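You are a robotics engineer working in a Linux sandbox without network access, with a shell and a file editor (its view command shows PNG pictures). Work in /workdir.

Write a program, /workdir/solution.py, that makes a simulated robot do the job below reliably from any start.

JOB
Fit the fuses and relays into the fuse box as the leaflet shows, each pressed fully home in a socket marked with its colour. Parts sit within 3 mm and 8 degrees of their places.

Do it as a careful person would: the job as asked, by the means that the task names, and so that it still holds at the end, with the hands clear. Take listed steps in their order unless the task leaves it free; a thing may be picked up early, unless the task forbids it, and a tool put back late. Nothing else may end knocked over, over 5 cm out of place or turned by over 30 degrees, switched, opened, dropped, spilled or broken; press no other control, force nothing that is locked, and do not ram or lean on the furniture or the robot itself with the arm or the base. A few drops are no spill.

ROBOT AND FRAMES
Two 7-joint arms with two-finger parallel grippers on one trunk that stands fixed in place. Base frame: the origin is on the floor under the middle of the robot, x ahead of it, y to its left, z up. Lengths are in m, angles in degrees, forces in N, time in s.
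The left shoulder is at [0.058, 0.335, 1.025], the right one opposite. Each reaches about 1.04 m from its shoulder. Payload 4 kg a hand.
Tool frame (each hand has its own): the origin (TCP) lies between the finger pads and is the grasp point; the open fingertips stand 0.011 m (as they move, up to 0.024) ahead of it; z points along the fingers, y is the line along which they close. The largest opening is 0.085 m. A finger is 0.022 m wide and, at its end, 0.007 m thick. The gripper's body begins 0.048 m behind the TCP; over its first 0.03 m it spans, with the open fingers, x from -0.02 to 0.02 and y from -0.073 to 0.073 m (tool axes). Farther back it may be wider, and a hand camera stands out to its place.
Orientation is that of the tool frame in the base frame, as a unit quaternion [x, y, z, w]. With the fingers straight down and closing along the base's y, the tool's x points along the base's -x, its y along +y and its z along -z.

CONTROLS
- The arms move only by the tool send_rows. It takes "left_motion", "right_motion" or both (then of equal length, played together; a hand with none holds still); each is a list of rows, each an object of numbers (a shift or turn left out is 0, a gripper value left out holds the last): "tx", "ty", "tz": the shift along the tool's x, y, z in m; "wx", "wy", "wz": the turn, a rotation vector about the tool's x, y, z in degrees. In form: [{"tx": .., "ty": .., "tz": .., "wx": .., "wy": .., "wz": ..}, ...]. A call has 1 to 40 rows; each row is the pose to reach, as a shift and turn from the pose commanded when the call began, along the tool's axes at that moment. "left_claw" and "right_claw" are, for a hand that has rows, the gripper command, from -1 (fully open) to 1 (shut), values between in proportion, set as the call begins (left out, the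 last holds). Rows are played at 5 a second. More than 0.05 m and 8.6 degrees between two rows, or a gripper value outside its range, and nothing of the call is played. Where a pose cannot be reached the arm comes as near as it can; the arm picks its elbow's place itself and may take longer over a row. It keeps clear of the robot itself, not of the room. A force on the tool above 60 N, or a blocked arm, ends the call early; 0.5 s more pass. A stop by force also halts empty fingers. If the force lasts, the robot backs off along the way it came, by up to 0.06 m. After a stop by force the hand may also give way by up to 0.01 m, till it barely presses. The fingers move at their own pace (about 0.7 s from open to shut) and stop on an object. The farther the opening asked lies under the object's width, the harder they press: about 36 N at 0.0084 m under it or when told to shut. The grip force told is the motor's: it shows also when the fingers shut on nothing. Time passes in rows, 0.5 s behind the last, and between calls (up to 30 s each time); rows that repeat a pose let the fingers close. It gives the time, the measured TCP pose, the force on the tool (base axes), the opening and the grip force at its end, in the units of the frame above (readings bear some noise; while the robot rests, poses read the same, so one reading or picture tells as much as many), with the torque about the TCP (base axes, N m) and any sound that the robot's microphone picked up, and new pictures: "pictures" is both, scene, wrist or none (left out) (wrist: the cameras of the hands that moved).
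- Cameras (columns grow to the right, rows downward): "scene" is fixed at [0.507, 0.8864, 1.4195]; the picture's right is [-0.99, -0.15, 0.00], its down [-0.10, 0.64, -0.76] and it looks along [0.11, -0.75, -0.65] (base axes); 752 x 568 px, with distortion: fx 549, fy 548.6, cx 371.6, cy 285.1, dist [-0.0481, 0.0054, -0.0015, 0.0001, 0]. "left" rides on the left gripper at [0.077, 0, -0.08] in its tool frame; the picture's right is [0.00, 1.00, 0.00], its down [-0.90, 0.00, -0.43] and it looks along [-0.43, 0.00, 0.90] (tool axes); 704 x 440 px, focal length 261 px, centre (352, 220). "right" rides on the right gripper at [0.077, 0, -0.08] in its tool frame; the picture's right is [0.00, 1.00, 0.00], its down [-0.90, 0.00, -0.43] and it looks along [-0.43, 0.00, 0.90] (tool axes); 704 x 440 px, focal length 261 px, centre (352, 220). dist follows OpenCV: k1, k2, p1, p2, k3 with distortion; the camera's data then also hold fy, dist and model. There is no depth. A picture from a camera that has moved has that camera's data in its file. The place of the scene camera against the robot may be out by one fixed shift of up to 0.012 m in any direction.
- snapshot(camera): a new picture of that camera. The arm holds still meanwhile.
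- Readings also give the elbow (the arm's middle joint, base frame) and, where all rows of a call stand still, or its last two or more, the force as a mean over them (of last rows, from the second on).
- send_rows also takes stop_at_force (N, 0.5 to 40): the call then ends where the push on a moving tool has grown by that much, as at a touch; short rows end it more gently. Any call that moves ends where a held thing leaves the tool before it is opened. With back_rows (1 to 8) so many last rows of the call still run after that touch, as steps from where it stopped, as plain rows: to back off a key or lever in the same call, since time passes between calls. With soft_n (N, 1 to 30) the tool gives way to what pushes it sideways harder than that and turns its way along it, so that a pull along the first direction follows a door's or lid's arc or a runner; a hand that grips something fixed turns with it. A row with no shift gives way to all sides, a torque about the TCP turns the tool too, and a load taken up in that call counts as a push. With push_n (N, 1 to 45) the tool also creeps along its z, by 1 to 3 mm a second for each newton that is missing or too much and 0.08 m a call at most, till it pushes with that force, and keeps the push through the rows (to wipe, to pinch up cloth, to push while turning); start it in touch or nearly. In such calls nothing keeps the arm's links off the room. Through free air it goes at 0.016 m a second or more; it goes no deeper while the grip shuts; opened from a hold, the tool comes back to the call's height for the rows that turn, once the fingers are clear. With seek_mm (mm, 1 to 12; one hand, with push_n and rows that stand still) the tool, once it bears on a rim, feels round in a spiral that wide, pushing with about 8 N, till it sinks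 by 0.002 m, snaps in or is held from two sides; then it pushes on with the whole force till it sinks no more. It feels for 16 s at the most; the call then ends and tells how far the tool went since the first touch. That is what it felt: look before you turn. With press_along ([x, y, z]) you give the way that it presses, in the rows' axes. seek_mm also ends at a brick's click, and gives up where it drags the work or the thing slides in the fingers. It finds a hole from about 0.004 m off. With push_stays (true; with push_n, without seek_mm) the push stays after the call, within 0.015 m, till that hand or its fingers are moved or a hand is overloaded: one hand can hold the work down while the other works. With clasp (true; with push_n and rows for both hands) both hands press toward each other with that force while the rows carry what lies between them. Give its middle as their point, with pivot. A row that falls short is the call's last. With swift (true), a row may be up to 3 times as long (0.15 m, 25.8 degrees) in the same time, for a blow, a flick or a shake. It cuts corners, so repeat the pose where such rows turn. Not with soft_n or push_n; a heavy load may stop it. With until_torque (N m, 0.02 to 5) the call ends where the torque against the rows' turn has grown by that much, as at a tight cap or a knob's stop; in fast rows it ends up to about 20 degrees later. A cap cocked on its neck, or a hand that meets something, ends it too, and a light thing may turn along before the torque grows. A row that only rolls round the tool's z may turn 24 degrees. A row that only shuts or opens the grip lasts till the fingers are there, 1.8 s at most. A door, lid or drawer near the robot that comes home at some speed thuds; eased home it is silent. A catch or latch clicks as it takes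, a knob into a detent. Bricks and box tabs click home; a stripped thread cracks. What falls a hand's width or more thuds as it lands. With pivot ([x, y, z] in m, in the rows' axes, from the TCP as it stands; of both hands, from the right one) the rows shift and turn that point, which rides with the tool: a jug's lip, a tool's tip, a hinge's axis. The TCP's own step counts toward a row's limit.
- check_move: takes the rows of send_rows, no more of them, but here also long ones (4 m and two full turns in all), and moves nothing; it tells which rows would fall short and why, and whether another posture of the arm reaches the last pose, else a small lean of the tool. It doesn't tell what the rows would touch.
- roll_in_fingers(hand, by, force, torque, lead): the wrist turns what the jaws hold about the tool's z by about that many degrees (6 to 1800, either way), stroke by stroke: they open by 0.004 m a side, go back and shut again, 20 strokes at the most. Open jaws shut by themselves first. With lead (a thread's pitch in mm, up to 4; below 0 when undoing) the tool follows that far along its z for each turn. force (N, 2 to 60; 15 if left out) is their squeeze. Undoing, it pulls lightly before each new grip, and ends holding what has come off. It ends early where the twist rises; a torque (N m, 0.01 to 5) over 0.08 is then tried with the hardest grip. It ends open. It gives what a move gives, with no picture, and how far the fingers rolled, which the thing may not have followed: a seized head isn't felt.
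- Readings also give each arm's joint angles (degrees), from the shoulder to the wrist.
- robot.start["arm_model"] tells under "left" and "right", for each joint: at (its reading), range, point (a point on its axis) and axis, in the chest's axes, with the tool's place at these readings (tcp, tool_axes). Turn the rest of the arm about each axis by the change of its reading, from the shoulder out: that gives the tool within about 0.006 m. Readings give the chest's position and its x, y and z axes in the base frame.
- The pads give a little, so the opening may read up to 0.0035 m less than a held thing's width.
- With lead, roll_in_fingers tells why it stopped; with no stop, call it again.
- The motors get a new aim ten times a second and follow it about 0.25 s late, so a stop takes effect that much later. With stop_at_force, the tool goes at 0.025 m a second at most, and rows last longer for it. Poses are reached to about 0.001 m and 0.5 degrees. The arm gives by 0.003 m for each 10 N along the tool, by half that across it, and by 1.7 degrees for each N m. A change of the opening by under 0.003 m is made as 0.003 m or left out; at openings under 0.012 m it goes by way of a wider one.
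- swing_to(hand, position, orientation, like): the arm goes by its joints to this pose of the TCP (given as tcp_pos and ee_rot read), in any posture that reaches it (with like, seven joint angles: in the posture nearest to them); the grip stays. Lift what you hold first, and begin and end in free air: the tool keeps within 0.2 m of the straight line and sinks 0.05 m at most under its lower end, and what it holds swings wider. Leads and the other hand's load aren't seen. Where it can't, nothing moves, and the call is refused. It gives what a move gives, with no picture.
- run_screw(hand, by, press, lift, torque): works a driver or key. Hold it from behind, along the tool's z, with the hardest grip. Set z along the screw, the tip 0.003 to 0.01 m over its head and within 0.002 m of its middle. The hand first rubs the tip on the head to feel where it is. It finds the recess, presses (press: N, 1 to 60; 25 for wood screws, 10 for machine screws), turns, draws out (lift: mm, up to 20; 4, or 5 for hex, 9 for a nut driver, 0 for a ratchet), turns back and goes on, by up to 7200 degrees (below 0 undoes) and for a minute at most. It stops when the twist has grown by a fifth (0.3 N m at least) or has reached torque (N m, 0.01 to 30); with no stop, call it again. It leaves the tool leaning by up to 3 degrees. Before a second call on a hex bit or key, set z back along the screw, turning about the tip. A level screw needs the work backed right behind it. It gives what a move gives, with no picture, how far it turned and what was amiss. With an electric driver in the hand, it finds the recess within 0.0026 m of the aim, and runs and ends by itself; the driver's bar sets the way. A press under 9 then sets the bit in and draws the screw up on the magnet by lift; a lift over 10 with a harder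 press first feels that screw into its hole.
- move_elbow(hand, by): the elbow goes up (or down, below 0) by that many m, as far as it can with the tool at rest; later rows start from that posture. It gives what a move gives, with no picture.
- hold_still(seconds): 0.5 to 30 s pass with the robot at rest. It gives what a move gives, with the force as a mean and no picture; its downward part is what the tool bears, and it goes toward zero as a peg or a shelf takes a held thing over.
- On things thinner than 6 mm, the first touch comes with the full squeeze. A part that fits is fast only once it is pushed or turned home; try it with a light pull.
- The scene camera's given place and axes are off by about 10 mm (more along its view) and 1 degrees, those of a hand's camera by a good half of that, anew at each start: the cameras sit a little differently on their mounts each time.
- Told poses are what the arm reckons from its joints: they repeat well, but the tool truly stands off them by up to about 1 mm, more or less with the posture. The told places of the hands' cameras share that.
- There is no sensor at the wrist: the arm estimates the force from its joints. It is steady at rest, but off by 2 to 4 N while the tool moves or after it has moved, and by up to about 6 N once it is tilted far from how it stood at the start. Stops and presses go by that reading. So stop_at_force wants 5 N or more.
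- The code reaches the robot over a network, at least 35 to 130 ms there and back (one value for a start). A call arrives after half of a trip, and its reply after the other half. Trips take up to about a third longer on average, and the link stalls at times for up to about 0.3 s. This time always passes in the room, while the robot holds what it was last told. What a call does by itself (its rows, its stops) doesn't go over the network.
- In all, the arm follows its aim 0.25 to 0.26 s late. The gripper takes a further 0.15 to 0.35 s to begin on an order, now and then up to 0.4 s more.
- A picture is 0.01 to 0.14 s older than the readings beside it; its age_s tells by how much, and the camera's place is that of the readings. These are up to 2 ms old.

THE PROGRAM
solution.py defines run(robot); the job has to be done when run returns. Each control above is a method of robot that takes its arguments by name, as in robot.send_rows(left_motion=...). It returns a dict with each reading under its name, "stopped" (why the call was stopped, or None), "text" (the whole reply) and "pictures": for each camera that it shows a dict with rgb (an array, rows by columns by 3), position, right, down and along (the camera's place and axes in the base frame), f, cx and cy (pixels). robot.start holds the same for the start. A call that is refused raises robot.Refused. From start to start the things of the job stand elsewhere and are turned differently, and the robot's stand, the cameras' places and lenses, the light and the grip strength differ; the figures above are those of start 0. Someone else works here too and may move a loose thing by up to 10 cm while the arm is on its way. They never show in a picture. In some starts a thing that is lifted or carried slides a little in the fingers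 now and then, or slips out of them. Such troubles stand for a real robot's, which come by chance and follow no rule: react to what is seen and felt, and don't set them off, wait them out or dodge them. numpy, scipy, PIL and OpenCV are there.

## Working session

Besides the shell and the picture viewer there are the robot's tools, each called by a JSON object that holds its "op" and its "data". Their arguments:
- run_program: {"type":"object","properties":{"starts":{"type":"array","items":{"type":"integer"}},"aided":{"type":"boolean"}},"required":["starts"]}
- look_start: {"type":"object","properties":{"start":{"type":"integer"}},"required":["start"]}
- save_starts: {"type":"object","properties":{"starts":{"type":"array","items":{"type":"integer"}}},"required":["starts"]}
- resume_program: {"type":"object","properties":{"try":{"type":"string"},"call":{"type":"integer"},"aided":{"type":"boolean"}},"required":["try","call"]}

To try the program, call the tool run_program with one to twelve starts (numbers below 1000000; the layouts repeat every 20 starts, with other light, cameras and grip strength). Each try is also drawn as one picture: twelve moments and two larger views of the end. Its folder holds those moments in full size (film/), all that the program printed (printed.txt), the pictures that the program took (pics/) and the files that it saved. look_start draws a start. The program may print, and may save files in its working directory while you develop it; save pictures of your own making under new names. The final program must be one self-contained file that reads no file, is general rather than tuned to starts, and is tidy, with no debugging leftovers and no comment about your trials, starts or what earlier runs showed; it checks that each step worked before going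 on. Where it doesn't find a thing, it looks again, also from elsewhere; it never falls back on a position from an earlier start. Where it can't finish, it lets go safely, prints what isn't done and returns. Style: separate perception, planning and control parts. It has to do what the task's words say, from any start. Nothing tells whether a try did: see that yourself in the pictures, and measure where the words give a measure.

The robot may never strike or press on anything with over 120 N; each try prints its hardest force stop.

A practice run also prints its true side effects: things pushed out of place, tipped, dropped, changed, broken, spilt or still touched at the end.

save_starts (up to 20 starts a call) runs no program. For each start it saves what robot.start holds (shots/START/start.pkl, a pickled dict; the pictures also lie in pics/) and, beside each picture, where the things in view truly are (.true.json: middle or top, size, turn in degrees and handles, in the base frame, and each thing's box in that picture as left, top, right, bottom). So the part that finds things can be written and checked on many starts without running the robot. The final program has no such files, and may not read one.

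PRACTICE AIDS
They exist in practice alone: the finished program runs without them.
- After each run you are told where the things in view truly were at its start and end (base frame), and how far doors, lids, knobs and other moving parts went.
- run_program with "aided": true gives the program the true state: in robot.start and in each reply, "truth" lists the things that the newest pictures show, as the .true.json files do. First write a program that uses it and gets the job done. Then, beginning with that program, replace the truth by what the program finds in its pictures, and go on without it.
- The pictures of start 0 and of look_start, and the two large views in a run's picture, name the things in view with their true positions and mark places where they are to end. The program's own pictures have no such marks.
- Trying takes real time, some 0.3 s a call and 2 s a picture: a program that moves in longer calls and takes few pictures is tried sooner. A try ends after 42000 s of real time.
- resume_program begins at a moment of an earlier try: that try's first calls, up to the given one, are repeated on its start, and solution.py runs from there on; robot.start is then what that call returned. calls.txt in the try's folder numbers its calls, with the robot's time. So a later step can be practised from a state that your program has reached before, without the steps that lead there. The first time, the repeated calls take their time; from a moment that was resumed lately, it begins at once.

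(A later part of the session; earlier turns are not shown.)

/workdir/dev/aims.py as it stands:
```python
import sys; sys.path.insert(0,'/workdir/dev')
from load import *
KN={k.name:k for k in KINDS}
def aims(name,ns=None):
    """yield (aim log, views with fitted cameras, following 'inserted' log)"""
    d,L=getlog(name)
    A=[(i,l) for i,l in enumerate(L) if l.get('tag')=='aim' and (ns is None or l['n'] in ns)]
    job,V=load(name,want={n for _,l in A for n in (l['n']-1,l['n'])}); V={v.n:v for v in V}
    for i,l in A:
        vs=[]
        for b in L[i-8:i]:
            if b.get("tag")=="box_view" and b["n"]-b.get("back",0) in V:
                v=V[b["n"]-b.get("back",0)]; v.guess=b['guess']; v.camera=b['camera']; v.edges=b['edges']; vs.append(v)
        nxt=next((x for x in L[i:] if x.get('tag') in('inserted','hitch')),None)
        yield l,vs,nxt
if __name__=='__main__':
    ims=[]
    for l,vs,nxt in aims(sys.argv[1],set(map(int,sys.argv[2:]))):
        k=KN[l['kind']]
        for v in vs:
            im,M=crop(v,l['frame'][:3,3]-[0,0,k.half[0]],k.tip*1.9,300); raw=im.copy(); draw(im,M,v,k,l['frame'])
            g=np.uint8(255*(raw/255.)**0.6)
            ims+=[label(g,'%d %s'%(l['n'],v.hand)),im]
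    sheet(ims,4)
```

```bash
cd /workdir && cat dev/src/c_parts.py
```

```text
# ======================================================================================
# Perception: the parts
# ======================================================================================

class Shape:
    """The edges of a kind of part, to be matched with pictures in many poses at once.

    Upright blades mirror the dark box and cannot be seen, so they may be left out.
    """

    def __init__(self, kind, blades):
        self.kind, half, axes, edges = kind, kind.half, np.eye(3), []
        for a, b, c in ((0, 1, 2), (1, 2, 0), (2, 0, 1)):
            for sb, sc in itertools.product((1, -1), repeat=2):
                middle, way = sb * half[b] * axes[b] + sc * half[c] * axes[c], half[a] * axes[a]
                edges.append((middle - way, middle + way, b + 3 * (sb < 0), c + 3 * (sc < 0)))
        for plate in blades + kind.nubs:
            low, high = np.array(plate.low), np.array(plate.high)
            thin = np.argmin(high - low)
            low[thin] = high[thin] = (low[thin] + high[thin]) / 2
            root_a, tip_a, tip_b, root_b = low, [high[0], *low[1:]], high, [low[0], *high[1:]]
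            sides = [(root_a, tip_a), (root_b, tip_b)] if plate in blades else []
            edges += [(np.array(start), np.array(end), 6, 7) for start, end in [(tip_a, tip_b), *sides]]
        rows, spacing = [], np.linalg.norm(half) / 3.6
        for start, end, *faces in edges:
            length = np.linalg.norm(end - start)
            count = max(2, round(length / spacing))
            rows += [(start + share * (end - start), (end - start) / length, faces, length / count / MM)
                     for share in np.linspace(0.5, count - 0.5, count) / count * 0.9 + 0.05]
        self.points, self.ways, self.faces, self.lengths = (np.array(column) for column in zip(*rows))
        self.on_blades = self.faces[:, 0] == 6
        self.normals = np.vstack([axes, -axes])
        self.narrow = np.tile([2 * np.delete(half, a).min() for a in range(3)], 2)

    def facing(self, eyes):
        """For eyes in the part's frame: the narrow side of each face as an angle, below zero for back faces."""
        sights = eyes[:, None] - self.normals * self.kind.half
        return (sights * self.normals).sum(-1) / (sights ** 2).sum(-1) * self.narrow

    def project(self, frames, view):
        """Points (box frame), pixels, directions across the edges, and the edge length that each point shows."""
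        eyes = apply(inverse(frames), view.camera[None, :3, 3])[:, 0]
        shown = np.hstack([self.facing(eyes) * view.focal > 2, np.tile([True, False], (len(frames), 1))])
        weight = np.array([0.0, 1.0, 0.5])[shown[:, self.faces].sum(-1)] * self.lengths
        ray = self.points[self.on_blades] - eyes[:, None]
        ends = (np.array([-1, 1])[:, None, None, None] * self.kind.half - eyes[:, None]) / (ray + 1e-12)
        weight[:, self.on_blades] *= ends.min(0).max(-1) > np.minimum(ends.max(0).min(-1), 1)
        points = apply(frames, self.points)
        pixels = view.project(points)
        along = view.project(apply(frames, self.points + MM * self.ways)) - pixels
        depth = np.maximum(view.depth_of(points), MM)
        weight *= np.minimum(np.linalg.norm(along, axis=-1) * depth / view.focal / MM, 1)
        weight *= view.shows(pixels, depth)
        return points, pixels, unit(along)[..., ::-1] * [-1, 1], weight

    def rough_scores(self, frames, shifts, views):
        """A score with a wide basin for each pose and shift: how well the pictures' edges line up with the model's."""
        total = np.zeros((len(frames), len(shifts)))
        for view in views:
            _, pixels, across, weight = self.project(frames, view)
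            moves = np.float32(view.project(frames[0, :3, 3] + shifts) - view.project(frames[0, :3, 3]))
            which, point = np.nonzero(weight > 0)
            u, v = across[which, point].T
            grain = sample(view.grain, np.float32(pixels[which, point])[:, None] + moves)
            doubled = np.float32(np.stack([u * u - v * v, 2 * u * v], 1) * weight[which, point, None])
            np.add.at(total, which, (grain @ doubled[..., None])[..., 0])
        return total

    def match(self, frames, view, reach):
        """For each edge point: how far the nearest colour edge lies across it, and how clear that edge is."""
        points, pixels, across, weight = self.project(frames, view)
        used = weight > 0
        steps = np.arange(-reach - 1.25, reach + 1.3, 0.5)
        lines, along = pixels[used][:, None] + steps[:, None] * across[used][:, None], across[used][:, ::-1] * [-1, 1]
        profile = sample(view.colour, lines + 0.8 * along[:, None]) + sample(view.colour, lines - 0.8 * along[:, None])
        rise, steps = np.linalg.norm(profile[:, 3:] - profile[:, :-3], axis=-1) / 2, steps[1:-2] + 0.25
        tops = np.pad((rise[:, 1:-1] >= rise[:, :-2]) & (rise[:, 1:-1] >= rise[:, 2:]), ((0, 0), (1, 1)))
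        clear = tops * rise ** 2 / (rise ** 2 + 14 ** 2)
        ranking = clear * rise ** 0.25 * np.exp(-0.5 * (steps / reach) ** 2)
        offsets, clarity = np.zeros((2,) + weight.shape)
        offsets[used] = peak(ranking, rise, steps)[0]
        clarity[used] = np.take_along_axis(clear, ranking.argmax(1)[:, None], 1)[:, 0]
        return points, across, weight, offsets, clarity

    def refine(self, frames, views, doubt, reaches=(4, 3, 2, 1.5), axes=np.eye(3)):
        """Poses moved onto the edges. doubt: how far each may be off, as shifts and turns along the axes."""
        guess, frames = frames, frames.copy()
        spread = np.kron(np.eye(2), axes) / np.asarray(doubt)[..., None, :]
        prior = spread @ np.swapaxes(spread, -1, -2)
        for reach in reaches:
            slopes, wanted, trust = [], [], []
            for view in views:
                points, across, weight, offsets, clarity = self.match(frames, view, reach)
                local = (points - view.camera[:3, 3]) @ view.camera[:3, :3]
                depth = np.maximum(local[..., 2:], MM)
                slope = np.concatenate([across, -(across * local[..., :2]).sum(-1, keepdims=True) / depth], -1)
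                slope = (slope * view.focal / depth) @ view.camera[:3, :3].T
                slopes.append(np.concatenate([slope, np.cross(points - frames[:, None, :3, 3], slope)], -1))
                wanted.append(offsets)
                trust.append(weight / self.lengths.max() * clarity)
            slopes, wanted, trust = (np.concatenate(each, 1) for each in (slopes, wanted, trust))
            drift = np.hstack([frames[:, :3, 3] - guess[:, :3, 3],
                               turn_of(frames[:, :3, :3] @ guess[:, :3, :3].transpose(0, 2, 1))])[..., None]
            move = np.zeros((len(frames), 6, 1))
            for _ in range(4):
                left = wanted - (slopes @ move)[..., 0]
                weighed = slopes.transpose(0, 2, 1) * (trust / (1 + (3 * left / reach) ** 2))[:, None]
                move = np.linalg.solve(weighed @ slopes + prior, weighed @ wanted[..., None] - prior @ drift)
            frames = pose(turn(move[:, 3:, 0]) @ frames[:, :3, :3], frames[:, :3, 3] + move[:, :3, 0])
        return frames

    def scores(self, frames, views):
        """Edge length (mm, per view) that the pictures confirm, less what they deny; and the share confirmed."""
        confirmed, shown = np.zeros((2, len(frames)))
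        for view in views:
            _, _, weight, offsets, clarity = self.match(frames, view, 2)
            confirmed += (weight * clarity * np.exp(-0.5 * (offsets / 0.9) ** 2)).sum(1)
            shown += weight.sum(1)
        return (confirmed - 0.4 * shown) / len(views), confirmed / (shown + 12)

    def face_pixels(self, frame, view):
        """Pixels spread over each face of the body that the view shows well."""
        shown = self.facing(apply(inverse(frame), view.camera[None, :3, 3]))[0] * view.focal > 4
        grid = np.array(list(itertools.product(np.linspace(-0.65, 0.65, 4), repeat=2)))
        faces = [np.insert(grid, i % 3, 1 - 2 * (i // 3), axis=1) * self.kind.half for i in np.flatnonzero(shown)]
        return [view.project(points[view.sees(points)]) for points in (apply(frame, face) for face in faces)]


SHAPES = {kind: Shape(kind, kind.blades) for kind in KINDS}
BODIES = {kind: Shape(kind, ()) for kind in KINDS}
LOOSE = np.array([6 * MM] * 3 + [0.3] * 3)
LEVEL = np.array([6 * MM, 6 * MM, 0.15 * MM, 0.005, 0.005, 0.3])
HELD = np.array([2 * MM, 0.5 * MM, 2 * MM, 0.005, 0.02, 0.005])
SWUNG = np.array([2 * MM, 0.5 * MM, 2 * MM, 0.005, 0.08, 0.005])
SEATED = np.array([0.2 * MM, 0.2 * MM, 2 * MM, 0.01, 0.01, 0.01])


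def tones(rgb):
    """Lightness and two colour differences, all little changed by shade."""
    r, g, b = np.moveaxis(rgb, -1, 0)
    total = r + g + b + 90
    return np.stack([0.4 * np.log(total), 2.4 * (r - g) / total, 2.4 * ((r + g) / 2 - b) / total], -1)


def oddity(view):
    """How much each pixel of a view from above differs from both its row and its column, from 0 to 1.

    Rails, rims, grain and table edges all run along one of the two, so little but the parts is left.
    """
    image, free = tones(cv2.GaussianBlur(view.colour, (0, 0), 1.0))[::2, ::2], view.free[::2, ::2]
    step, taps = round(0.95 / (view.camera[2, 3] - FLOOR_Z)), 8
    (height, width), pad = free.shape, step * taps
    wide = np.pad(np.where(free[..., None] > 0, image, np.nan), ((pad, pad), (pad, pad), (0, 0)), constant_values=np.nan)
    differences = []
    for down, right in ((0, step), (step, 0)):
        line = np.sort(np.stack([wide[pad + k * down:][:height, pad + k * right:][:, :width]
                                 for k in range(-taps, taps + 1)], -1), -1)
        median = np.take_along_axis(line, np.isfinite(line).sum(-1, keepdims=True) // 2, -1)[..., 0]
        differences.append(np.linalg.norm(image - median, axis=-1))
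    odd = cv2.resize(np.float32(np.nan_to_num(np.minimum(*differences))), view.free.shape[::-1])
    return odd / (odd + 0.07) * view.free * (view.depth > 1) * ~view.silhouette(FITTINGS, margin=2)


def ground_z(points):
    on_tray = ((points[..., :2] > TRAY.low[:2]) & (points[..., :2] < TRAY.high[:2])).all(-1)
    on_box = ((points[..., :2] > HOUSING.low[:2]) & (points[..., :2] < HOUSING.high[:2])).all(-1)
    return np.where(on_box, 0.0, np.where(on_tray, FLOOR_Z, TABLE_Z))


def rest_height(kind, rot):
    """How high the middle of a part so turned lies over its lowest point."""
    return -(rot[..., 2, :] @ np.vstack([kind.body.corners, kind.plug.corners]).T).min(-1)


def attitudes(kind):
    """How a part may lie: flat, on its blades, on its head, leaning, on its side."""
    pitches = (0, 90, -90) if kind is RELAY else (0, 90, -90, -45)
    return [about([0, 1, 0], pitch) for pitch in pitches] + ([] if kind is RELAY else [about([1, 0, 0], 90)])


def levelled(kind, frames):
    """The nearest poses that rest squarely on the ground."""
    tops = np.argmax(np.abs(frames[:, 2, :3]), 1)
    ups = frames[np.arange(len(frames)), :3, tops]
    ups = ups * np.sign(ups[:, 2:])
    rot = turn(unit(np.cross(ups, UP)) * np.arccos(np.clip(ups[:, 2:], -1, 1))) @ frames[:, :3, :3]
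    return pose(rot, np.column_stack([frames[:, :2, 3], ground_z(frames[:, :3, 3]) + rest_height(kind, rot)]))


def settle(kind, frames, views, reaches=(3, 2, 1.5)):
    """The best of the poses after fitting, with its scores; one that rests squarely is preferred."""
    shape = SHAPES[kind]
    loose = shape.refine(frames, views, LOOSE, reaches)
    frames = np.concatenate([shape.refine(levelled(kind, np.concatenate([frames, loose])), views, LEVEL, reaches), loose])
    scores, shares = shape.scores(frames, views)
    lowest = frames[:, 2, 3] - rest_height(kind, frames[:, :3, :3]) - TABLE_Z
    scores[-len(loose):] -= 0.12 * np.abs(scores[-len(loose):]) + 2 + np.maximum(-lowest[-len(loose):] / MM - 2, 0) * 5
    scores -= 14 * np.maximum(frames[:, 2, 0], 0)
    best = scores.argmax()
    square = levelled(kind, frames[best, None])[0]
    distance, angle = gap_between(frames[best], square)
    return square if distance < 2.5 * MM and angle < 6 else frames[best], scores[best], shares[best]


def fit_part(kind, spot, views, guess=None):
    """The pose in which a part of this kind near the spot best explains the views, with its scores."""
    step = min(3 * np.mean([np.linalg.norm(view.camera[:3, 3] - spot) / view.focal for view in views]), 2.8 * MM)
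    shape, steps = SHAPES[kind], round(0.78 * (kind.tip if guess is None else SMALL.tip) / step)
    shifts = np.array(list(itertools.product(range(-steps, steps + 1), range(-steps, steps + 1), [0]))) * step
    lyings = [pose(rot, [*spot[:2], ground_z(spot) + rest_height(kind, rot)]) for rot in attitudes(kind)]
    chosen = [] if guess is None else [guess[None]]
    for lying in lyings + ([] if guess is None else [guess]):
        span = 360 if abs(lying[2, 0]) < 0.9 else 360 / kind.turns
        frames = pose(about(UP, np.arange(0, span, 15.0)) @ lying[:3, :3], lying[:3, 3])
        rough = shape.rough_scores(frames, shifts, views)
        turns = np.argsort(-rough.max(1))[:5 if lying is lyings[0] else 2]
        chosen.append(shifted(frames[turns], shifts[rough[turns].argmax(1)]))
    frames = shape.refine(np.concatenate(chosen), views, LOOSE * [1, 1, 0.3, 0.3, 0.3, 1], (4, 3, 2))
    best = frames[np.argsort(-shape.scores(frames, views)[0])[:2]]
    flips = [np.eye(3), about(UP, 180)] + ([about(axis, s) for axis in (UP, [0, 1, 0]) for s in (90, -90)]
                                           if kind is RELAY else [])
    frames = (best[:, None] @ pose(np.array(flips))).reshape(-1, 4, 4)
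    return settle(kind, frames if guess is None else np.concatenate([frames, guess[None]]), views)


def chroma(values):
    """Colours as complex numbers: hue as their angle, saturation as their size."""
    r, g, b = np.moveaxis(values, -1, 0)
    return (r - (g + b) / 2 + 0.866j * (g - b)) / (values.max(-1) + 12)


def paint(kind, frame, views):
    """The chroma of the body. Glare and overexposure only ever bleach, so the most saturated pixels tell the most."""
    found = []
    for view in views:
        inside = cv2.erode(np.uint8(view.silhouette([kind.body], frame)), np.ones((3, 3), np.uint8)) * view.free > 0
        values = view.colour[inside & (view.depth > view.depth_of(frame[:3, 3]))]
        values = chroma(values[(values.max(1) < 243) & (values.max(1) > 30)] / view.white)
        if len(values) > 12:
            found.append(values[np.abs(values) >= np.percentile(np.abs(values), 50)])
    means = sorted((np.median(some.real) + 1j * np.median(some.imag) for some in found), key=abs)
    return np.mean(means[-2:]) if means else 0j


PAINTS = {SMALL: {"red": (2, 0.7), "tan": (35, 0.41), "yellow": (50, 0.59), "green": (132, 0.53), "blue": (-147, 0.6)},
          LARGE: {"red": (2, 0.76), "orange": (24, 0.72), "blue": (-142, 0.65)},
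          RELAY: {"purple": (-101, 0.51), "yellow": (44, 0.74), "green": (133, 0.53), "grey": (0, 0.0)}}

BRASS_HUE = 45


def colour_cost(kind, colour, seen):
    """How unlike the named colour the seen paint is; about 1 is ordinary."""
    hue, saturation = PAINTS[kind][colour]
    if not saturation:
        return (abs(seen) / 0.15) ** 2
    return (np.degrees(np.angle(seen * np.exp(-1j * np.radians(hue)))) / 12) ** 2 + ((abs(seen) - saturation) / 0.17) ** 2


def likeness(kind, frame, views, odd):
    """How much the faces look like those of a part: evenly coloured and unlike the ground."""
    faces = [(view, pixels) for view in views for pixels in SHAPES[kind].face_pixels(frame, view) if len(pixels) > 7]
    if not faces:
        return 0.0
    colours = [sample(view.colour, pixels) for view, pixels in faces]
    even = np.mean([np.mean(np.linalg.norm(each - np.median(each, 0), axis=1) < 25) for each in colours])
    return min(even / 0.7, 1) * min(np.mean([sample(odd[view], pixels).mean() for view, pixels in faces]) / 0.5, 1)


def nearest_views(spot, views, count=4):
    around = spot + 0.008 * np.array([[1, 1, 0], [1, -1, 0], [-1, 1, 0], [-1, -1, 0]])
    showing = [view for view in views if view.sees(around).sum() >= 3]
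    return sorted(showing, key=lambda view: np.linalg.norm(view.camera[:3, 3] - spot))[:count]


def exposure(kind, frame, views):
    """1 for a part that the views show well, less for one that is mostly hidden from them."""
    return min(np.mean([view.sees(apply(frame, kind.body.corners)).mean() for view in views]) / 0.5, 1)


def distinct(finds):
    """Of parts with their scores, the best that do not overlap."""
    kept = []
    for _, part in sorted(finds, key=lambda find: -find[0]):
        if not any(map(part.overlaps, kept)):
            kept.append(part)
    return kept


def find_around_box(views, area, tries):
    """Fits a part at each spot of the area that stands out in the views from above, the most striking first."""
    xs, ys = (np.arange(low, high, 2 * MM) for low, high in zip(area.low[:2], area.high[:2]))
    grid = np.stack(np.meshgrid(xs, ys, [0.0], indexing="ij"), -1)[:, :, 0]
    grid[..., 2] = ground_z(grid)
    layers = [(grid + 0.005 * UP, 2.2), (grid + 0.018 * UP, 4.5)]
    odd = {view: oddity(view) for view in views}
    left = {view: image.copy() for view, image in odd.items()}
    pixels = [{view: np.float32(view.project(points)) for view in views} for points, _ in layers]
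    counts = [sum(sample(view.free, layer[view]) for view in views) for layer in pixels]
    spent, parts, stale = np.zeros(grid.shape[:2], bool), [], True
    for _ in range(tries):
        if stale:
            maps = np.array([cv2.GaussianBlur(sum(sample(left[view], layer[view]) for view in views) / (count + 0.3),
                                              (0, 0), size) * (1 + size / 10)
                             for layer, count, (_, size) in zip(pixels, counts, layers)])
        level, i, j = np.unravel_index(np.argmax(maps * ~spent), maps.shape)
        spot, stale = layers[level][0][i, j], False
        if maps[level, i, j] < 0.3:
            break
        spent |= np.linalg.norm(grid[..., :2] - spot[:2], axis=-1) < 0.011
        some = nearest_views(spot, views)
        if len(some) < 2:
            continue
        fits = [(kind, *fit_part(kind, spot, some)) for kind in KINDS]
        dbg("seed", spot=spot, strength=maps[level, i, j], fits=[(f[2], f[3]) for f in fits], views=len(some))
        for kind, frame, score, share in fits:
            quality = share * (0.6 + 0.4 * likeness(kind, frame, some, odd)) * exposure(kind, frame, some)
            if quality > 0.45 and WORK_AREA.holds(frame[:3, 3]):
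                parts.append((score * quality, Part(kind, frame, quality, paint(kind, frame, some))))
            if quality > 0.58 and score == max(fit[2] for fit in fits):
                stale = True
                for view in views:
                    left[view][view.silhouette([kind.body, kind.plug], frame, 3)] = 0
    return distinct(parts)


def strangeness(view, sockets):
    """For each pixel: 1 where something shows that does not belong on the box, -1 where nothing does, 0 in doubt."""
    box, tints = view.depth < 1, chroma(view.colour / view.white)
    bright = np.clip((view.light - 1.4 * np.median(view.light[box]) - 25) / 40, 0, 1)
    coloured = np.clip((np.abs(tints) - 0.12) / 0.15, 0, 1)
    strange = np.where(box, 2 * np.maximum(bright, coloured) - 1, coloured - 0.3)
    for socket in sockets:
        hue = PAINTS[socket.kind][socket.colour][0]
        for block, own in zip(socket.bright_blocks, (hue, hue if socket.filled else BRASS_HUE)):
            there = view.silhouette([block], margin=2)
            foreign = coloured[there] * ((tints[there] * np.exp(-1j * np.radians(own))).real < 0.6 * np.abs(tints[there]))
            strange[there] = np.minimum(strange[there], foreign)
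    return np.float32(strange)


class Hull:
    """The space over the box, in cells: near 1 where all views show something strange, below 0 where one does not."""

    CELL = 1.5 * MM
    LOW = np.array(OVER_BOX.low) - 0.015 * UP

    def __init__(self, views, sockets):
        axes = (np.arange(low, high, self.CELL, dtype=np.float32) for low, high in zip(self.LOW, OVER_BOX.high))
        points = np.stack(np.meshgrid(*axes, indexing="ij"), -1)
        votes, counts = np.zeros((2,) + points.shape[:3], np.float32)
        for view in (view for view in views if (view.depth < 1).any()):
            pixels = view.project(points)
            shown, strange = view.shows(pixels, view.depth_of(points)), sample(strangeness(view, sockets), pixels)
            votes += shown * np.where(strange < 0, 3 * strange, strange)
            counts += shown * np.maximum(np.abs(strange), 0.3)
        self.cells = np.maximum(votes / (counts + 1), -1)
        for block in [HOUSING, *box_blocks(sockets)]:
            low, high = np.maximum(self.index(np.array([block.low, block.high])), 0)
            self.cells[low[0] + 1:high[0], low[1] + 1:high[1], low[2]:high[2]] = -1

    def index(self, points):
        return np.int32(np.round((points - self.LOW) / self.CELL))

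    def at(self, points):
        return self.cells[tuple(np.moveaxis(np.clip(self.index(points), 0, np.subtract(self.cells.shape, 1)), -1, 0))]

    def peaks(self, count):
        """The middles of the densest lumps."""
        density, found = gaussian_filter(np.maximum(self.cells, -0.1), 2), []
        while len(found) < count and density.max() > 0.15:
            index = np.unravel_index(density.argmax(), density.shape)
            found.append(self.LOW + self.CELL * np.array(index))
            density[tuple(slice(max(i - 9, 0), i + 10) for i in index)] = 0
        return found

    def fill(self, kind, frames):
        """How well parts in these poses fill the hull without reaching into the box."""
        grid = np.array(list(itertools.product(*(np.linspace(-0.85, 0.85, count) for count in (3, 4, 2)))))
        tips = apply(frames, kind.plug.corners)
        return self.at(apply(frames, grid * kind.half)).mean(-1) - 0.5 * (tips[..., 2] < -MM).mean(-1)

    def poses(self, kind, spot, count):
        """The poses near the spot in which a part fills the hull best, each turned differently."""
        leans = [about(UP, way) @ about([1, 0, 0], lean) for lean in range(0, 91, 18)
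                 for way in np.linspace(0, 360, round(18 * np.sin(np.radians(lean))) + 2)[1:]]
        rots = (np.array(leans)[:, None] @ about(UP, np.arange(0, 360, 22.5))).reshape(-1, 3, 3)
        frames = pose(rots, spot)
        for step in np.array([0.45, 0.25, 0.12]) * kind.half[1]:
            moved = shifted(frames[:, None], step * np.array(list(itertools.product((-1, 0, 1), repeat=3))))
            fills = self.fill(kind, moved)
            frames = moved[np.arange(len(moved)), fills.argmax(1)][np.argsort(-fills.max(1))[:max(len(moved) // 3, count)]]
        return frames[:count]


def find_on_box(views, sockets):
    """Finds parts that have fallen on the box, however they lie there.

    Faces as dark as the box leave holes in the hull, so a clear match of the edges makes up for those.
    """
    hull, finds = Hull(views, sockets), []
    kinds = [kind for kind in KINDS if any(socket.kind is kind and not socket.filled for socket in sockets)]
    for spot, kind in itertools.product(hull.peaks(3), kinds):
        some, shape = nearest_views(spot + 0.005 * UP, views, 6), SHAPES[kind]
        if len(some) < 2:
            continue
        frames = np.concatenate([hull.poses(kind, spot, 50), fit_part(kind, spot, some)[0][None]])
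        frames = shape.refine(frames, some, LOOSE / 2, (3, 2, 2, 1.5))
        (scores, shares), fills = shape.scores(frames, some), hull.fill(kind, frames)
        fills = np.where(shares > 0.62, np.maximum(fills, 0.3), fills)
        worths = scores + 5 * kind.half[1] / MM * fills
        best = worths.argmax()
        dbg("onbox", spot=spot, kind=kind.name, frame=frames[best], score=scores[best], share=shares[best], fill=fills[best])
        if fills[best] > 0.1 and shares[best] > 0.4:
            quality = shares[best] + 0.2 * fills[best]
            finds.append((worths[best], Part(kind, frames[best], quality, paint(kind, frames[best], some))))
    return distinct(finds)


def name_parts(finds, sockets):
    """The finds that best make up the parts for the open sockets, each given its colour."""
    wanted = [socket for socket in sockets if not socket.filled]
    costs = np.full((len(wanted), len(finds) + len(wanted)), 30.0)
    for (i, socket), (j, find) in itertools.product(enumerate(wanted), enumerate(finds)):
        fits = find.kind is socket.kind
        costs[i, j] = colour_cost(find.kind, socket.colour, find.paint) + 50 * (0.8 - find.quality) if fits else 99
    parts = []
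    for i, j in zip(*linear_sum_assignment(costs)):
        if j < len(finds):
            finds[j].colour = wanted[i].colour
            parts.append(finds[j])
    return parts


def relocate(part, views):
    """Where close views show the part lying near its last place, or None if they do not show it there."""
    kind = part.kind
    if part.is_on_box:
        frames = SHAPES[kind].refine(part.frame[None], views, LOOSE / 6, (2, 1.5))
        frame, share = frames[0], SHAPES[kind].scores(frames, views)[1][0] + 0.2
    else:
        frame, _, share = fit_part(kind, part.place, views, part.frame)
    dbg("hover", kind=kind.name, colour=part.colour, old=part.frame, frame=frame, share=share,
        moved=np.multiply(gap_between(min(frame @ kind.symmetries, key=lambda twin: gap_between(twin, part.frame)[1]), part.frame), [1e3, 1]), paint=paint(kind, frame, views))
    if share < 0.45 or colour_cost(kind, part.colour, paint(kind, frame, views)) > 25:
        return None
    return kind.twin_near(frame, part.frame)


def locate_held(kind, guess, tool, opening, views):
    """The pose of a part between the pads and the share of its edges that confirm it.

    The pads fix its sides, but it may have slid between them, or swung by enough to show.
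    """
    pads, links = finger_solids(opening)
    for view in views:
        view.unhide()
        side = apply(inverse(tool), view.camera[None, :3, 3])[0, 1]
        if abs(side) > opening / 2:
            view.hide([solid for solid in pads + links if solid.corners[:, 1].mean() * side > 0], tool, 2)
    shape, axes, steps = BODIES[kind], tool[:3, :3], np.linspace(-7.5 * MM, 7.5 * MM, 11)
    shifts = np.array(list(itertools.product(steps, [0.0], steps))) @ axes.T
    swings = np.array([0, 0, 7, -7, 15, -15, 25, -25])
    frames = pose(about(axes[:, 1], swings) @ guess[:3, :3], guess[:3, 3])
    frames[1:] = shifted(frames[1:], shifts[shape.rough_scores(frames[1:], shifts, views).argmax(1)])
    frames = shape.refine(frames, views, np.where(swings[:, None] == 0, HELD, SWUNG), (3, 2, 1.5, 1.5), axes)
    scores, shares = shape.scores(frames, views)
    slid, swung = np.array([gap_between(guess, frame) for frame in frames]).T
    dbg("held", scores=scores, shares=shares, slid=slid, swung=swung)
    telling = (swings == 0) | (np.radians(swung) * np.hypot(*kind.half[::2]) > 1.6 * MM)
    best = np.argmax(np.where(telling, scores / kind.half[1] * MM - 0.3 * (swings != 0) - 30 * slid, -np.inf))
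    return frames[best], shares[best]


def locate_seated(socket, views):
    """How high over its seat the views show a part standing in the socket, and the share of its edges that confirm it."""
    shape = BODIES[socket.kind]
    frames = shifted(socket.seat, np.arange(0, socket.kind.blade_length, 1.5 * MM)[:, None] * UP)
    frames = shape.refine(frames, views, SEATED, (2, 1.5))
    scores, shares = shape.scores(frames, views)
    return frames[scores.argmax(), 2, 3] - socket.seat[2, 3], shares[scores.argmax()]
```

```bash
cd /workdir && cat dev/src/d_kin.py
```

```text
# ======================================================================================
# Planning: reach, clearance, grasps
# ======================================================================================

class Chain:
    """Kinematics of one arm, from the robot's own arm model. base is the robot's pose in the box frame."""

    SEEDS = np.radians([[0, 40, swivel, 75, 0, 55, roll] for swivel in (-25, 20) for roll in (-110, 0, 120)])

    def __init__(self, start, hand, base):
        self.base, self.side = base, HANDS[hand]
        model = start["arm_model"][hand]
        chest = pose(np.array(start["chest axes"]).T, start["chest position"])
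        self.zero = np.radians(model["at"])
        self.low, self.high = np.radians(model["range"]).T + np.radians([[7], [-7]])
        self.low[3] += np.radians(8)
        self.points = apply(chest, np.array(model["point"]))
        self.axes = unit(np.array(model["axis"]) @ chest[:3, :3].T)
        self.tool = chest @ pose(turn(turn_of(np.array(model["tool_axes"]).T)), model["tcp"])
        self.cross = np.cross(np.eye(3), self.axes[:, None])

    def forward(self, joints):
        """Tool poses, joint places and joint axes for rows of joint angles."""
        count = len(joints)
        angles = (joints - self.zero)[..., None, None]
        steps = np.eye(3) + np.sin(angles) * self.cross + (1 - np.cos(angles)) * (self.cross @ self.cross)
        rot, shift = np.tile(self.base[:3, :3], (count, 1, 1)), self.base[:3, 3]
        points, axes = np.empty((count, 7, 3)), np.empty((count, 7, 3))
        for i in range(7):
            points[:, i], axes[:, i] = rot @ self.points[i] + shift, rot @ self.axes[i]
            rot = rot @ steps[:, i]
            shift = points[:, i] - rot @ self.points[i]
        return pose(rot, shift) @ self.tool, points, axes

    def jacobian(self, joints):
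        tools, points, axes = self.forward(joints)
        return tools, np.concatenate([np.cross(axes, tools[:, None, :3, 3] - points), axes], 2).transpose(0, 2, 1)

    def leverage(self, joints):
        """How a small turn of each joint shifts and turns the tool along its own axes."""
        tools, jac = self.jacobian(joints[None])
        return np.kron(np.eye(2), tools[0, :3, :3].T) @ jac[0]

    def bend(self, joints):
        """Each joint's angle as a share of its range, from -1 to 1."""
        return (2 * joints - self.low - self.high) / (self.high - self.low)

    def strain(self, joints):
        """How awkward postures are: joints near their ends, the elbow swung aside, the wrist straight or bent back."""
        back = np.clip(1 - joints[..., 5] / 0.45, 0, 1) + (joints[..., 4] / 2.4) ** 4
        return (self.bend(joints) ** 4).sum(-1) + 0.3 * joints[..., 2] ** 2 + 0.4 * back

    def swivel(self, joints):
        """How far the elbow has swung away from its highest place, in degrees."""
        shoulder, elbow, wrist = self.forward(joints[None])[1][0, [1, 3, 5]]
        normal, upright = (unit(np.cross(wrist - shoulder, way)) for way in (elbow - shoulder, UP))
        return np.degrees(np.arccos(np.clip(normal @ upright, -1, 1)))

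    def solve(self, goals, joints, rounds=30, easing=0.15):
        """Damped least squares from the given joints; returns the joints and what is left of the error.

        With easing the joints also keep away from their ends.
        """
        scale = np.array([1, 1, 1, 0.3, 0.3, 0.3])
        for left in range(rounds, -1, -1):
            tools, jac = self.jacobian(joints)
            miss = scale * np.concatenate([goals[:, :3, 3] - tools[:, :3, 3],
                                           turn_of(goals[:, :3, :3] @ tools[:, :3, :3].transpose(0, 2, 1))], 1)
            size = np.linalg.norm(miss, axis=1)
            if not left:
                return joints, size
            jac, bend = jac * scale[:, None], self.bend(joints) * bool(easing)
            free = (jac * np.clip(1 - bend ** 6, 0.02, 1)[:, None]).transpose(0, 2, 1)
            ease = -easing * (left > 4) * (bend ** 3 + bend * [0, 0, 2, 0, 0.2, 0, 0])
            miss = miss * np.minimum(1, 0.12 / (size + 1e-9))[:, None] - (jac @ ease[..., None])[..., 0]
            step = (free @ np.linalg.solve(jac @ free + 1e-4 * np.eye(6), miss[..., None]))[..., 0] + ease
            step *= np.minimum(1, 0.5 / (np.abs(step).max(1, keepdims=True) + 1e-9))
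            joints = np.clip(joints + step, self.low, self.high)

    def within_reach(self, goals):
        """A quick test: whether the wrist would stand neither too near to the shoulder nor too far from it."""
        wrists = apply(goals, apply(inverse(self.tool), self.points[5:6]))[:, 0]
        distance = np.linalg.norm(wrists - apply(self.base, self.points[1:2]), axis=1)
        return (distance > 0.25) & (distance < 0.725)

    def postures(self, goals):
        """The easiest posture for each goal and its cost, which is infinite out of reach."""
        seeds = len(self.SEEDS)
        joints, miss = self.solve(np.repeat(goals, seeds, 0), np.tile(self.SEEDS, (len(goals), 1)))
        cost = np.where(miss < MM, self.strain(joints), np.inf).reshape(-1, seeds)
        best = cost.argmin(1)
        return joints.reshape(-1, seeds, 7)[np.arange(len(goals)), best], cost.min(1)

    def strains(self, goals):
        """How hard each goal is on the arm, the more so across the body; infinite out of reach."""
        goals = goals.reshape(-1, 4, 4)
        costs, near = np.full(len(goals), np.inf), self.within_reach(goals)
        if near.any():
            costs[near] = self.postures(goals[near])[1]
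        across = np.maximum(-self.side * apply(inverse(self.base), goals[:, :3, 3])[:, 1], 0)
        return costs + (across / 0.27) ** 4

    def follow(self, paths, joints):
        """For each path the postures along it, with the joints moving as little as they can, and the largest miss."""
        rows = np.arange(max(map(len, paths)))
        joints, steps = np.tile(joints, (len(paths), 1)), []
        for goals in np.stack([path[np.minimum(rows, len(path) - 1)] for path in paths], 1):
            steps.append(self.solve(goals, joints, rounds=3, easing=0.0))
            joints = steps[-1][0]
        trails, misses = (np.stack(each, 1) for each in zip(*steps))
        return [trail[:len(path)] for trail, path in zip(trails, paths)], misses.max(1)

    def sweeps(self, joints, goal):
        """The tool's paths to the goal if all joints turned evenly, one for each way the wrist can be bent there."""
        best = self.postures(goal[None])[0][0]
        mirrored = (best * [1, 1, 1, 1, 1, -1, 1] + np.pi * np.array([1, 1, 1, 1, 2, 1, 2])) % (2 * np.pi) - np.pi
        paths = []
        for end in self.solve(np.array([goal, goal]), np.clip([best, mirrored], self.low, self.high), 12, 0.05)[0]:
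            tools = self.forward(np.linspace(joints, end, 100))[0]
            turns = np.linalg.norm(turn_of(tools[1:, :3, :3] @ tools[:-1, :3, :3].transpose(0, 2, 1)), axis=1)
            rows = np.cumsum(np.maximum(np.linalg.norm(np.diff(tools[:, :3, 3], axis=0), axis=1) / 0.04, turns / 0.13))
            shares = np.interp(eased(int(rows[-1]) + 2) * rows[-1], np.r_[0, rows], np.linspace(0, 1, 100))
            path = self.forward(joints + shares[:, None] * (end - joints))[0]
            if gap_between(path[-1], goal)[0] < MM and gap_between(path[-1], goal)[1] < 0.3:
                paths.append(np.concatenate([path[:-1], goal[None]]))
        return paths

    def spheres(self, joints):
        """Middles and radii of spheres that enclose the arm and its hand, for rows of joint angles."""
        tools, points, _ = self.forward(joints)
        share = np.linspace(0, 1, 6)[:, None]
        limbs = [points[:, None, a] * (1 - share) + points[:, None, b] * share for a, b in ((1, 3), (3, 5))]
        hand = MM * np.array([[0, 0, 5, 30], [0, 38, -15, 28], [0, -38, -15, 28], [0, 40, -60, 36], [0, -40, -60, 36],
                              [72, 0, -98, 30], [-30, 0, -100, 36], [0, 0, -110, 42], [50, 22, -150, 38],
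                              [50, -22, -150, 38], [0, 0, -160, 45], [0, 0, -210, 50], [0, 0, -260, 55]])
        return np.concatenate(limbs + [apply(tools, hand[:, :3])], 1), np.r_[np.full(12, 0.06), hand[:, 3]]


def arms_apart(chain, joints, other_chain, other_joints):
    """The gap between one arm in each of several postures and the other arm."""
    (mine, my_radii), (theirs, their_radii) = chain.spheres(joints), other_chain.spheres(other_joints[None])
    apart = np.linalg.norm(mine[:, :, None] - theirs[:, None], axis=-1) - my_radii[:, None] - their_radii
    return apart.min((1, 2))


def eased(count):
    """Shares of a way for count rows, with a slow end."""
    steps = np.r_[np.ones(max(count - 2, 0)), [0.7, 0.3][-min(count, 2):]]
    return np.cumsum(steps) / steps.sum()


def straight_path(start, goal, step=0.045, extra_roll=0.0, pivot=(0, 0, 0)):
    """Poses from start to goal. The pivot (tool frame) goes straight; the tool tips over and rolls on the way."""
    z0, z1 = start[:3, 2], goal[:3, 2]
    tip = unit(np.cross(z0, z1)) * np.arctan2(np.linalg.norm(np.cross(z0, z1)), z0 @ z1)
    roll = turn_of((turn(tip) @ start[:3, :3]).T @ goal[:3, :3])[2] + extra_roll
    begin, end = apply(np.array([start, goal]), np.array([pivot], float))[:, 0]
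    angle = np.hypot(np.linalg.norm(tip), roll)
    rows = max((np.linalg.norm(end - begin) + angle * np.linalg.norm(pivot)) / step, np.degrees(angle) / 8.2)
    share = eased(int(np.ceil(rows)) + 1)[:, None]
    rot = turn(share * tip) @ start[:3, :3] @ turn(share * roll * UP)
    return pose(rot, begin + share * (end - begin) - rot @ pivot)


def looking_at(target, axes, distance):
    """The tool pose with the given axes whose camera looks at target from that distance."""
    camera = axes @ CAMERA_IN_TOOL[:3, :3]
    return pose(axes, target - camera[..., 2] * distance - axes @ CAMERA_IN_TOOL[:3, 3])


@lru_cache(maxsize=64)
def hand_cloud(opening_mm):
    """A few points on the hand's surface, in the tool frame."""
    pads, links = finger_solids(opening_mm * MM)
    return np.vstack([skin(pads, 12 * MM), skin(links + HAND_BODY, 25 * MM)])


class Terrain:
    """A height map of the table, the tray, the box and the parts, in the box frame."""

    ORIGIN, SIZE = np.array([-0.35, -0.85]), (750, 1700)

    def __init__(self, heights=None):
        if heights is None:
            xs = self.ORIGIN[0] + MM * np.arange(self.SIZE[0], dtype=np.float32)
            leaflet = np.clip((xs - TRAY.high[0]) * 1.7, 0, 0.27)
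            self.heights = np.repeat((TABLE_Z + leaflet)[:, None], self.SIZE[1], 1).astype(np.float32)
            self.add([TRAY, PLATE, HOUSING, *RIMS, *RAILS, *FITTINGS, *box_blocks(leaflet_sockets())])
        else:
            self.heights = heights

    def cells(self, points):
        index = np.int32((points[..., :2] - self.ORIGIN) / MM + 0.5)
        return np.clip(index[..., 0], 0, self.SIZE[0] - 1), np.clip(index[..., 1], 0, self.SIZE[1] - 1)

    def add(self, blocks, frame=np.eye(4)):
        for block in blocks:
            corners = apply(frame, block.corners)
            outline = cv2.convexHull(np.stack(self.cells(corners)[::-1], 1))
            left, top, width, height = cv2.boundingRect(outline)
            mask = cv2.fillConvexPoly(np.zeros((height, width), np.uint8), outline - [left, top], 1) > 0
            patch = self.heights[top:top + height, left:left + width]
            patch[mask] = np.maximum(patch[mask], corners[:, 2].max())

    def with_parts(self, parts):
        terrain = Terrain(self.heights.copy())
        for part in parts:
            terrain.add([part.kind.body, part.kind.plug], part.frame)
        return terrain

    def widened(self, by):
        return Terrain(cv2.dilate(self.heights, np.ones((2 * round(by / MM) + 1,) * 2, np.uint8)))

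    def under(self, points):
        return self.heights[self.cells(points)]

    def clearance(self, frames, cloud):
        """How far the cloud, carried by each frame, could sink before it touches."""
        gaps = []
        for some in np.array_split(frames, len(frames) * len(cloud) // 200000 + 1):
            points = apply(some, cloud)
            gaps.append((points[..., 2] - self.under(points)).min(-1))
        return np.concatenate(gaps)


def arched(path, terrain, cloud, margin=0.025):
    """The path raised clear of the terrain, leaving its first pose and reaching its last one vertically."""
    need = np.maximum(margin - terrain.clearance(path, cloud), 0)
    order = np.arange(len(path))
    lift = np.maximum(need[None] - 0.012 * np.maximum(np.abs(order - order[:, None]) - 1, 0), 0).max(1)
    poses = [path[0]]
    for target in [*shifted(path, lift[:, None] * UP), path[-1]]:
        distance, angle = gap_between(poses[-1], target)
        if distance > 0.048:
            pieces = int(distance / 0.04) + 1
            way = (target - poses[-1])[:3, 3]
            poses += [shifted(poses[-1], way * k / pieces) for k in range(1, pieces)]
        if distance > 0.1 * MM or angle > 0.02:
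            poses.append(target)
    return np.array(poses[1:] + [path[-1]])


def routes(chain, joints, start, goals, terrain, cloud):
    """Ways from start to the first goal from which the arm can go on to the others, each with the arm's postures.

    The tool may have to roll the long way round or go by a stop, so that no joint meets its end.
    """
    def feasible(ways):
        paths = [arched(np.concatenate([start[None], way]), terrain, cloud) for way in ways]
        trails, misses = chain.follow([np.concatenate([path, goals]) for path in paths], joints)
        for path, trail, miss in zip(paths, trails, misses):
            limbs = chain.spheres(trail)[0][:, :12]
            if miss < 0.004 and (limbs[..., 2] - terrain.under(limbs)).min() > 0.075:
                off_table = np.maximum(min(start[0, 3], goals[0, 0, 3], TRAY.low[0]) - path[:, 0, 3].min(), 0)
                yield chain.strain(trail[-1]) + len(path) / 50 + 10 * off_table, path, trail

    def rolling(a, b):
        return sorted((straight_path(a, b, extra_roll=roll) for roll in (0, 2 * np.pi, -2 * np.pi)), key=len)[:2]

    found = sorted(feasible(rolling(start, goals[0]) + chain.sweeps(joints, goals[0])), key=lambda route: route[0])
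    fair = chain.postures(goals[-1:])[1][0] + 1.2
    yield from (route[1:] for route in found if route[0] < fair)
    middle = (start[:3, 3] + goals[0][:3, 3]) / 2
    place = [min(middle[0], -0.02), middle[1], max(middle[2], 0.08)]
    stops = [pose(tool_axes(heading, tilt), place) for heading, tilt in ((0, 10), (70, 35), (-70, 35))]
    detours = [np.concatenate(legs) for stop in stops
               for legs in itertools.product(rolling(start, stop)[:1] + chain.sweeps(joints, stop), rolling(stop, goals[0]))]
    others = [route for route in found if route[0] >= fair] + list(feasible(detours))
    yield from (route[1:] for route in sorted(others, key=lambda route: route[0]))
```

```bash
cd /workdir && cat dev/ed.py && cat dev/heldev.py && cat dev/debug.py && sed -n 1,60p dev/kinsim.py
```

```text
def sub(f,a,b):
    f='/workdir/dev/src/'+f; s=open(f).read(); assert s.count(a)==1,(f,s.count(a),a); open(f,'w').write(s.replace(a,b))
def cut(f,a,b,new):
    """replace from the start of a up to (not including) b; b=None: to the end"""
    f='/workdir/dev/src/'+f; s=open(f).read(); assert s.count(a)==1,(f,s.count(a),a); i=s.index(a); j=len(s) if b is None else s.index(b,i+1)
    open(f,'w').write(s[:i]+new+s[j:])
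import sys; sys.path.insert(0,'/workdir/dev')
from aims import *
rows=[]
for e in pickle.load(open(sys.argv[1],'rb')):
    l=e['l']; k=KN[l['kind']]
    if l['tool'][2,0]>0 and e['ok']: continue
    vs=[View(c,c['camera']) for c in e['views']]; log=[]; sol.dbg=lambda t,**kw: log.append(kw)
    fr,sh=locate_held(k,l['guess'],l['tool'],l['opening'],vs); h=log[0]; s=h['scores']/k.half[1]*MM
    d=inverse(l['guess'])@fr; j=2+s[2:].argmax()
    rows.append((e['name'][2:].replace('_start',':'),l['n'],k.name[:5],'up' if l['tool'][2,0]>0 else 'dn',e['first'],e['ok'],s[j]-s[:2].max(),h['swung'][j],h['slid'][j]*1e3,d[:3,3]*1e3,np.degrees(turn_of(d[:3,:3]))[1],sh))
G=[r for r in rows if r[4] and r[5]]
for kn in('relay','large','fuse'):
    m=np.array([(r[6],r[7]) for r in G if r[2]==kn]); print(kn,len(m),'margin pct',np.percentile(m[:,0],[50,80,90,100]).round(2).tolist(),'swing',np.percentile(m[:,1],[50,80,90,100]))
for r in rows:
    if r[4] and (not r[5] or r[6]>0.25 or abs(r[10])>3): print(*r[:6],'margin %.2f swing %.0f slid %.1f'%r[6:9],'->',r[9],'%.0f %.2f'%r[10:])


# ---- development wrapper
import pickle as _pk, time as _tm, traceback as _tb
_LOG = []
_N = [0]
import copy as _cp
_print = print
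def print(*a):
    if not str(a[0]).startswith('trying'): _print(*a)
def dbg(tag, **kw):
    _LOG.append(dict(tag=tag, n=_N[0], **_cp.deepcopy(kw)))
    if tag == 'hitch' and sum(l.get('tag') == 'hitch' for l in _LOG) > _MAX: raise SystemExit
_MAX = 14
class _Spy:
    def __init__(s, robot):
        s._r = robot; s.start = robot.start; s.Refused = robot.Refused; s._keep('start', {}, robot.start)
    def _keep(s, name, kw, r):
        c = {k: v for k, v in r.items() if k != 'pictures'}
        c['pictures'] = {k: {a: (b if a != 'rgb' else None) for a, b in p.items()} for k, p in r.get('pictures', {}).items()}
        _LOG.append(dict(call=name, n=_N[0], args=kw, reply=c, cpu=_tm.process_time(), wall=_tm.time()))
    def __getattr__(s, name):
        def f(**kw):
            _N[0] += 1
            r = getattr(s._r, name)(**kw); s._keep(name, kw, r); return r
        return f
_run = run
def run(robot):
    try: _run(_Spy(robot))
    except SystemExit: print('too many hitches')
    except Exception: print(_tb.format_exc()[-900:])
    finally:
        _pk.dump(_LOG, open('log.pkl', 'wb'))
        print('calls', _N[0], 'cpu %.0f' % _tm.process_time(), 'wall %.0f' % (_tm.time() - _LOG[0]['wall']), 'hitches', sum(l.get('tag') == 'hitch' for l in _LOG))
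"""kinematic-only run of the whole job on cached finder results"""
import sys; sys.path.insert(0,'/workdir/dev')
from load import *
import evs, copy
KN={k.name:k for k in KINDS}
class Refused(Exception): pass
class Kin:
    Refused=Refused
    def __init__(s,start):
        s.start=start; s.r=dict(start); s.n=0; s.width=0; s.rows=0
        s.c={h:Chain(start,h,np.eye(4)) for h in HANDS}
        for h,c in s.c.items(): c.low,c.high=np.radians(start['arm_model'][h]['range']).T+np.radians([[1],[-1]])
        s.q={h:np.radians(start[h+'_joint angles']) for h in HANDS}; s.set()
    def set(s):
        s.r=dict(s.r); s.r['stopped']=None; s.n+=1
        for h in HANDS:
            T=s.c[h].forward(s.q[h][None])[0][0]; s.r[h+'_tcp_pos']=T[:3,3]; s.r[h+'_ee_rot']=Rotation.from_matrix(T[:3,:3]).as_quat(); s.r[h+'_joint angles']=np.degrees(s.q[h])
        return s.r
    def track(s,kw,limit):
        h='left' if 'left_motion' in kw else 'right'; c=s.c[h]; q=s.q[h][None]; T0=c.forward(q)[0][0]; last=T0; worst=0
        assert len(kw[h+'_motion'])<=40
        for r in kw[h+'_motion']:
            G=T0@pose(turn(np.radians([r['wx'],r['wy'],r['wz']])),[r['tx'],r['ty'],r['tz']]); d,a=gap_between(last,G)
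            if limit and (d>0.05 or a>8.6): raise Refused('row too long %.3f %.1f'%(d,a))
            n=int(max(d/0.025,a/4.3))+1; w=turn_of(last[:3,:3].T@G[:3,:3])
            for k in range(1,n+1): q,m=c.solve(pose(last[:3,:3]@turn(w*k/n),last[:3,3]+(G-last)[:3,3]*k/n)[None],q,2,0.0)
            last=G; worst=max(worst,m[0])
        return h,q[0],worst
    def send_rows(s,**kw):
        h,q,w=s.track(kw,True); s.q[h]=q; s.rows+=len(kw[h+'_motion']); r=s.set()
        if h+'_claw' in kw:
            o=(1-kw[h+'_claw'])/2*FULL_OPENING; r[h+'_opening']=max(o,s.width) if o<1e-6 else o; r[h+'_grasp_force']=36*(o<1e-6)
        return r
    def check_move(s,**kw):
        s.n+=1; ok=s.track(kw,False)[2]<0.006
        if not ok: sol.dbg('note',text='short')
        return {'text':'ok' if ok else 'fall short'}
    def move_elbow(s,hand,by):
        c=s.c[hand]; q=s.q[hand][None]; G=c.forward(q)[0]
        for _ in range(100):
            _,J=c.jacobian(q); n=np.linalg.svd(J[0])[2][-1]; z=lambda q:c.forward(q)[1][0,3,2]
            q2=c.solve(G,max((q+0.04*n,q-0.04*n),key=z),2,0.0)
            if z(q2[0])<=z(q) or q2[1][0]>1e-3: break
            q=q2[0]
        s.q[hand]=q[0]; return s.set()
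    def swing_to(s,hand,position,orientation,like):
        s.q[hand]=np.radians(like); return s.set()
def simulate(k):
    c=pickle.load(open(f'/workdir/dev/cache/{k}.pkl','rb')); old,_=load(c['name'],want=[]); rb=Kin(old.arms[0].robot.start); rb.start=rb.r
    LOG=[]; sol.dbg=lambda tag,**kw: LOG.append(dict(tag=tag,n=rb.n,**copy.deepcopy(kw))); sol.print=lambda *a:None if a[0].startswith('try') else print(*a)
    class J(Job):
        def find_box(s,arm):
            for a,o in zip(s.arms,old.arms): a.calibration=Calibration(o.chain.base); a.chain.base=o.chain.base
        def calibrate(s,arm): pass
        def renew_parts(s,*a):
            if not s.parts and not s.surveys: s.parts=[Part(KN[n],f,q,p,col) for n,f,q,p,col in c['parts']]
            s.surveys+=1
        def take(s,plan): rb.width=plan.width; Job.take(s,plan); rb.width=0
        def drag(s,plan):
            rb.width=0; Job.drag(s,plan); plan.part.frame=shifted(plan.part.frame,(plan.put-plan.pick)[:3,3])
```

```bash
cd /workdir && sed -n 60,100p dev/kinsim.py && cat dev/heldset.py && ls /tmp/*.pkl dev/*.pkl 2>/dev/null; ls runs | tr '\n' ' '; df -h /workdir | tail -1
```

```text
            rb.width=0; Job.drag(s,plan); plan.part.frame=shifted(plan.part.frame,(plan.put-plan.pick)[:3,3])
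        def box_views(s,*a): return {}
        def plug_in(s,socket): s.in_hand.arm.glide(s.in_hand.put); return True
        def inspect(s,*a): pass
    Arm.look=lambda s:None; Job.view_of_parts=lambda s,a:None; sol.relocate=lambda p,v:p.frame; sol.paint=lambda *a:0; sol.locate_seated=lambda *a:(0,1)
    t=time.time(); job=J(rb); job.do()
    return job,LOG,rb,time.time()-t
if __name__=='__main__':
    verbose='-v' in sys.argv
    for k in [int(a) for a in sys.argv[1:] if a!='-v']:
        job,LOG,rb,t=simulate(k); N=lambda f:sum(map(f,LOG))
        print('start',k,'cpu %.0f calls %d rows %d'%(t,rb.n,rb.rows),'moves',N(lambda l:l.get('what')=='move'),'drags',N(lambda l:l.get('what')=='drag'),'swings',N(lambda l:l['tag']=='swing'),'elbows',N(lambda l:'ELBOW' in l.get('text','')),'nowatch',N(lambda l:'NOWATCH' in l.get('text','')),'short',N(lambda l:'short' in l.get('text','')),'hitches',[l['why'][-25:] for l in LOG if l['tag']=='hitch'],flush=True)
        if verbose: print(evs.lines([l for l in LOG if l['tag'] in('plan','note','swing','hitch')]))
import sys; sys.path.insert(0,'/workdir/dev')
from aims import *
out=[]
for d in sorted(sum((glob.glob('/workdir/runs/'+p) for p in sys.argv[2:]),[])):
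    name=d.split('/')[-1]; L=getlog(name)[1]; first={}; f=False
    for l in L:
        if l.get('tag')=='plan': f=True
        if l.get('tag')=='aim': first[l['n']]=f; f=False
    for l,vs,nxt in aims(name):
        if len(vs)<2: continue
        vs=vs[-2:]; c=[]
        for v in vs:
            u=np.int32(v.project(l['guess'][:3,3])); x0,y0=max(u[0]-90,0),max(u[1]-90,0)
            c.append(dict(rgb=v.rgb[y0:y0+180,x0:x0+180].copy(),f=v.focal,cx=v.centre[0]+.5-x0,cy=v.centre[1]+.5-y0,camera=v.camera,hand=v.hand))
        out.append(dict(name=name,l=l,views=c,first=first[l['n']],ok=nxt and nxt.get('snapped')))
pickle.dump(out,open(sys.argv[1],'wb')); print(len(out))
/tmp/aims.pkl
/tmp/held14.pkl
/tmp/rows.pkl
/tmp/stats0.pkl
/tmp/stats1.pkl
/tmp/stats10.pkl
/tmp/stats11.pkl
/tmp/w.pkl
dev/ba0.pkl
002_start0 003_start0 004_start0 005_start0 007_start1 007_start3 008_start1 008_start10 008_start12 008_start16 008_start18 008_start19 008_start3 008_start5 008_start6 008_start7 009_start0 009_start11 009_start13 009_start14 009_start15 009_start17 009_start2 009_start4 009_start8 009_start9 010_start0 011_start0 012_start0 013_start0 013_start13 013_start4 013_start9 014_start0 014_start13 014_start14 014_start16 014_start2 014_start4 014_start6 014_start9 015_start1 015_start10 015_start11 015_start12 015_start15 015_start17 015_start3 015_start5 015_start7 015_start8 016_start3 017_start3 018_start101 018_start105 018_start107 018_start108 018_start110 018_start111 018_start112 018_start115 018_start118 018_start119 019_start101 /dev/vda        252G  6.0G   76G   8% /
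```

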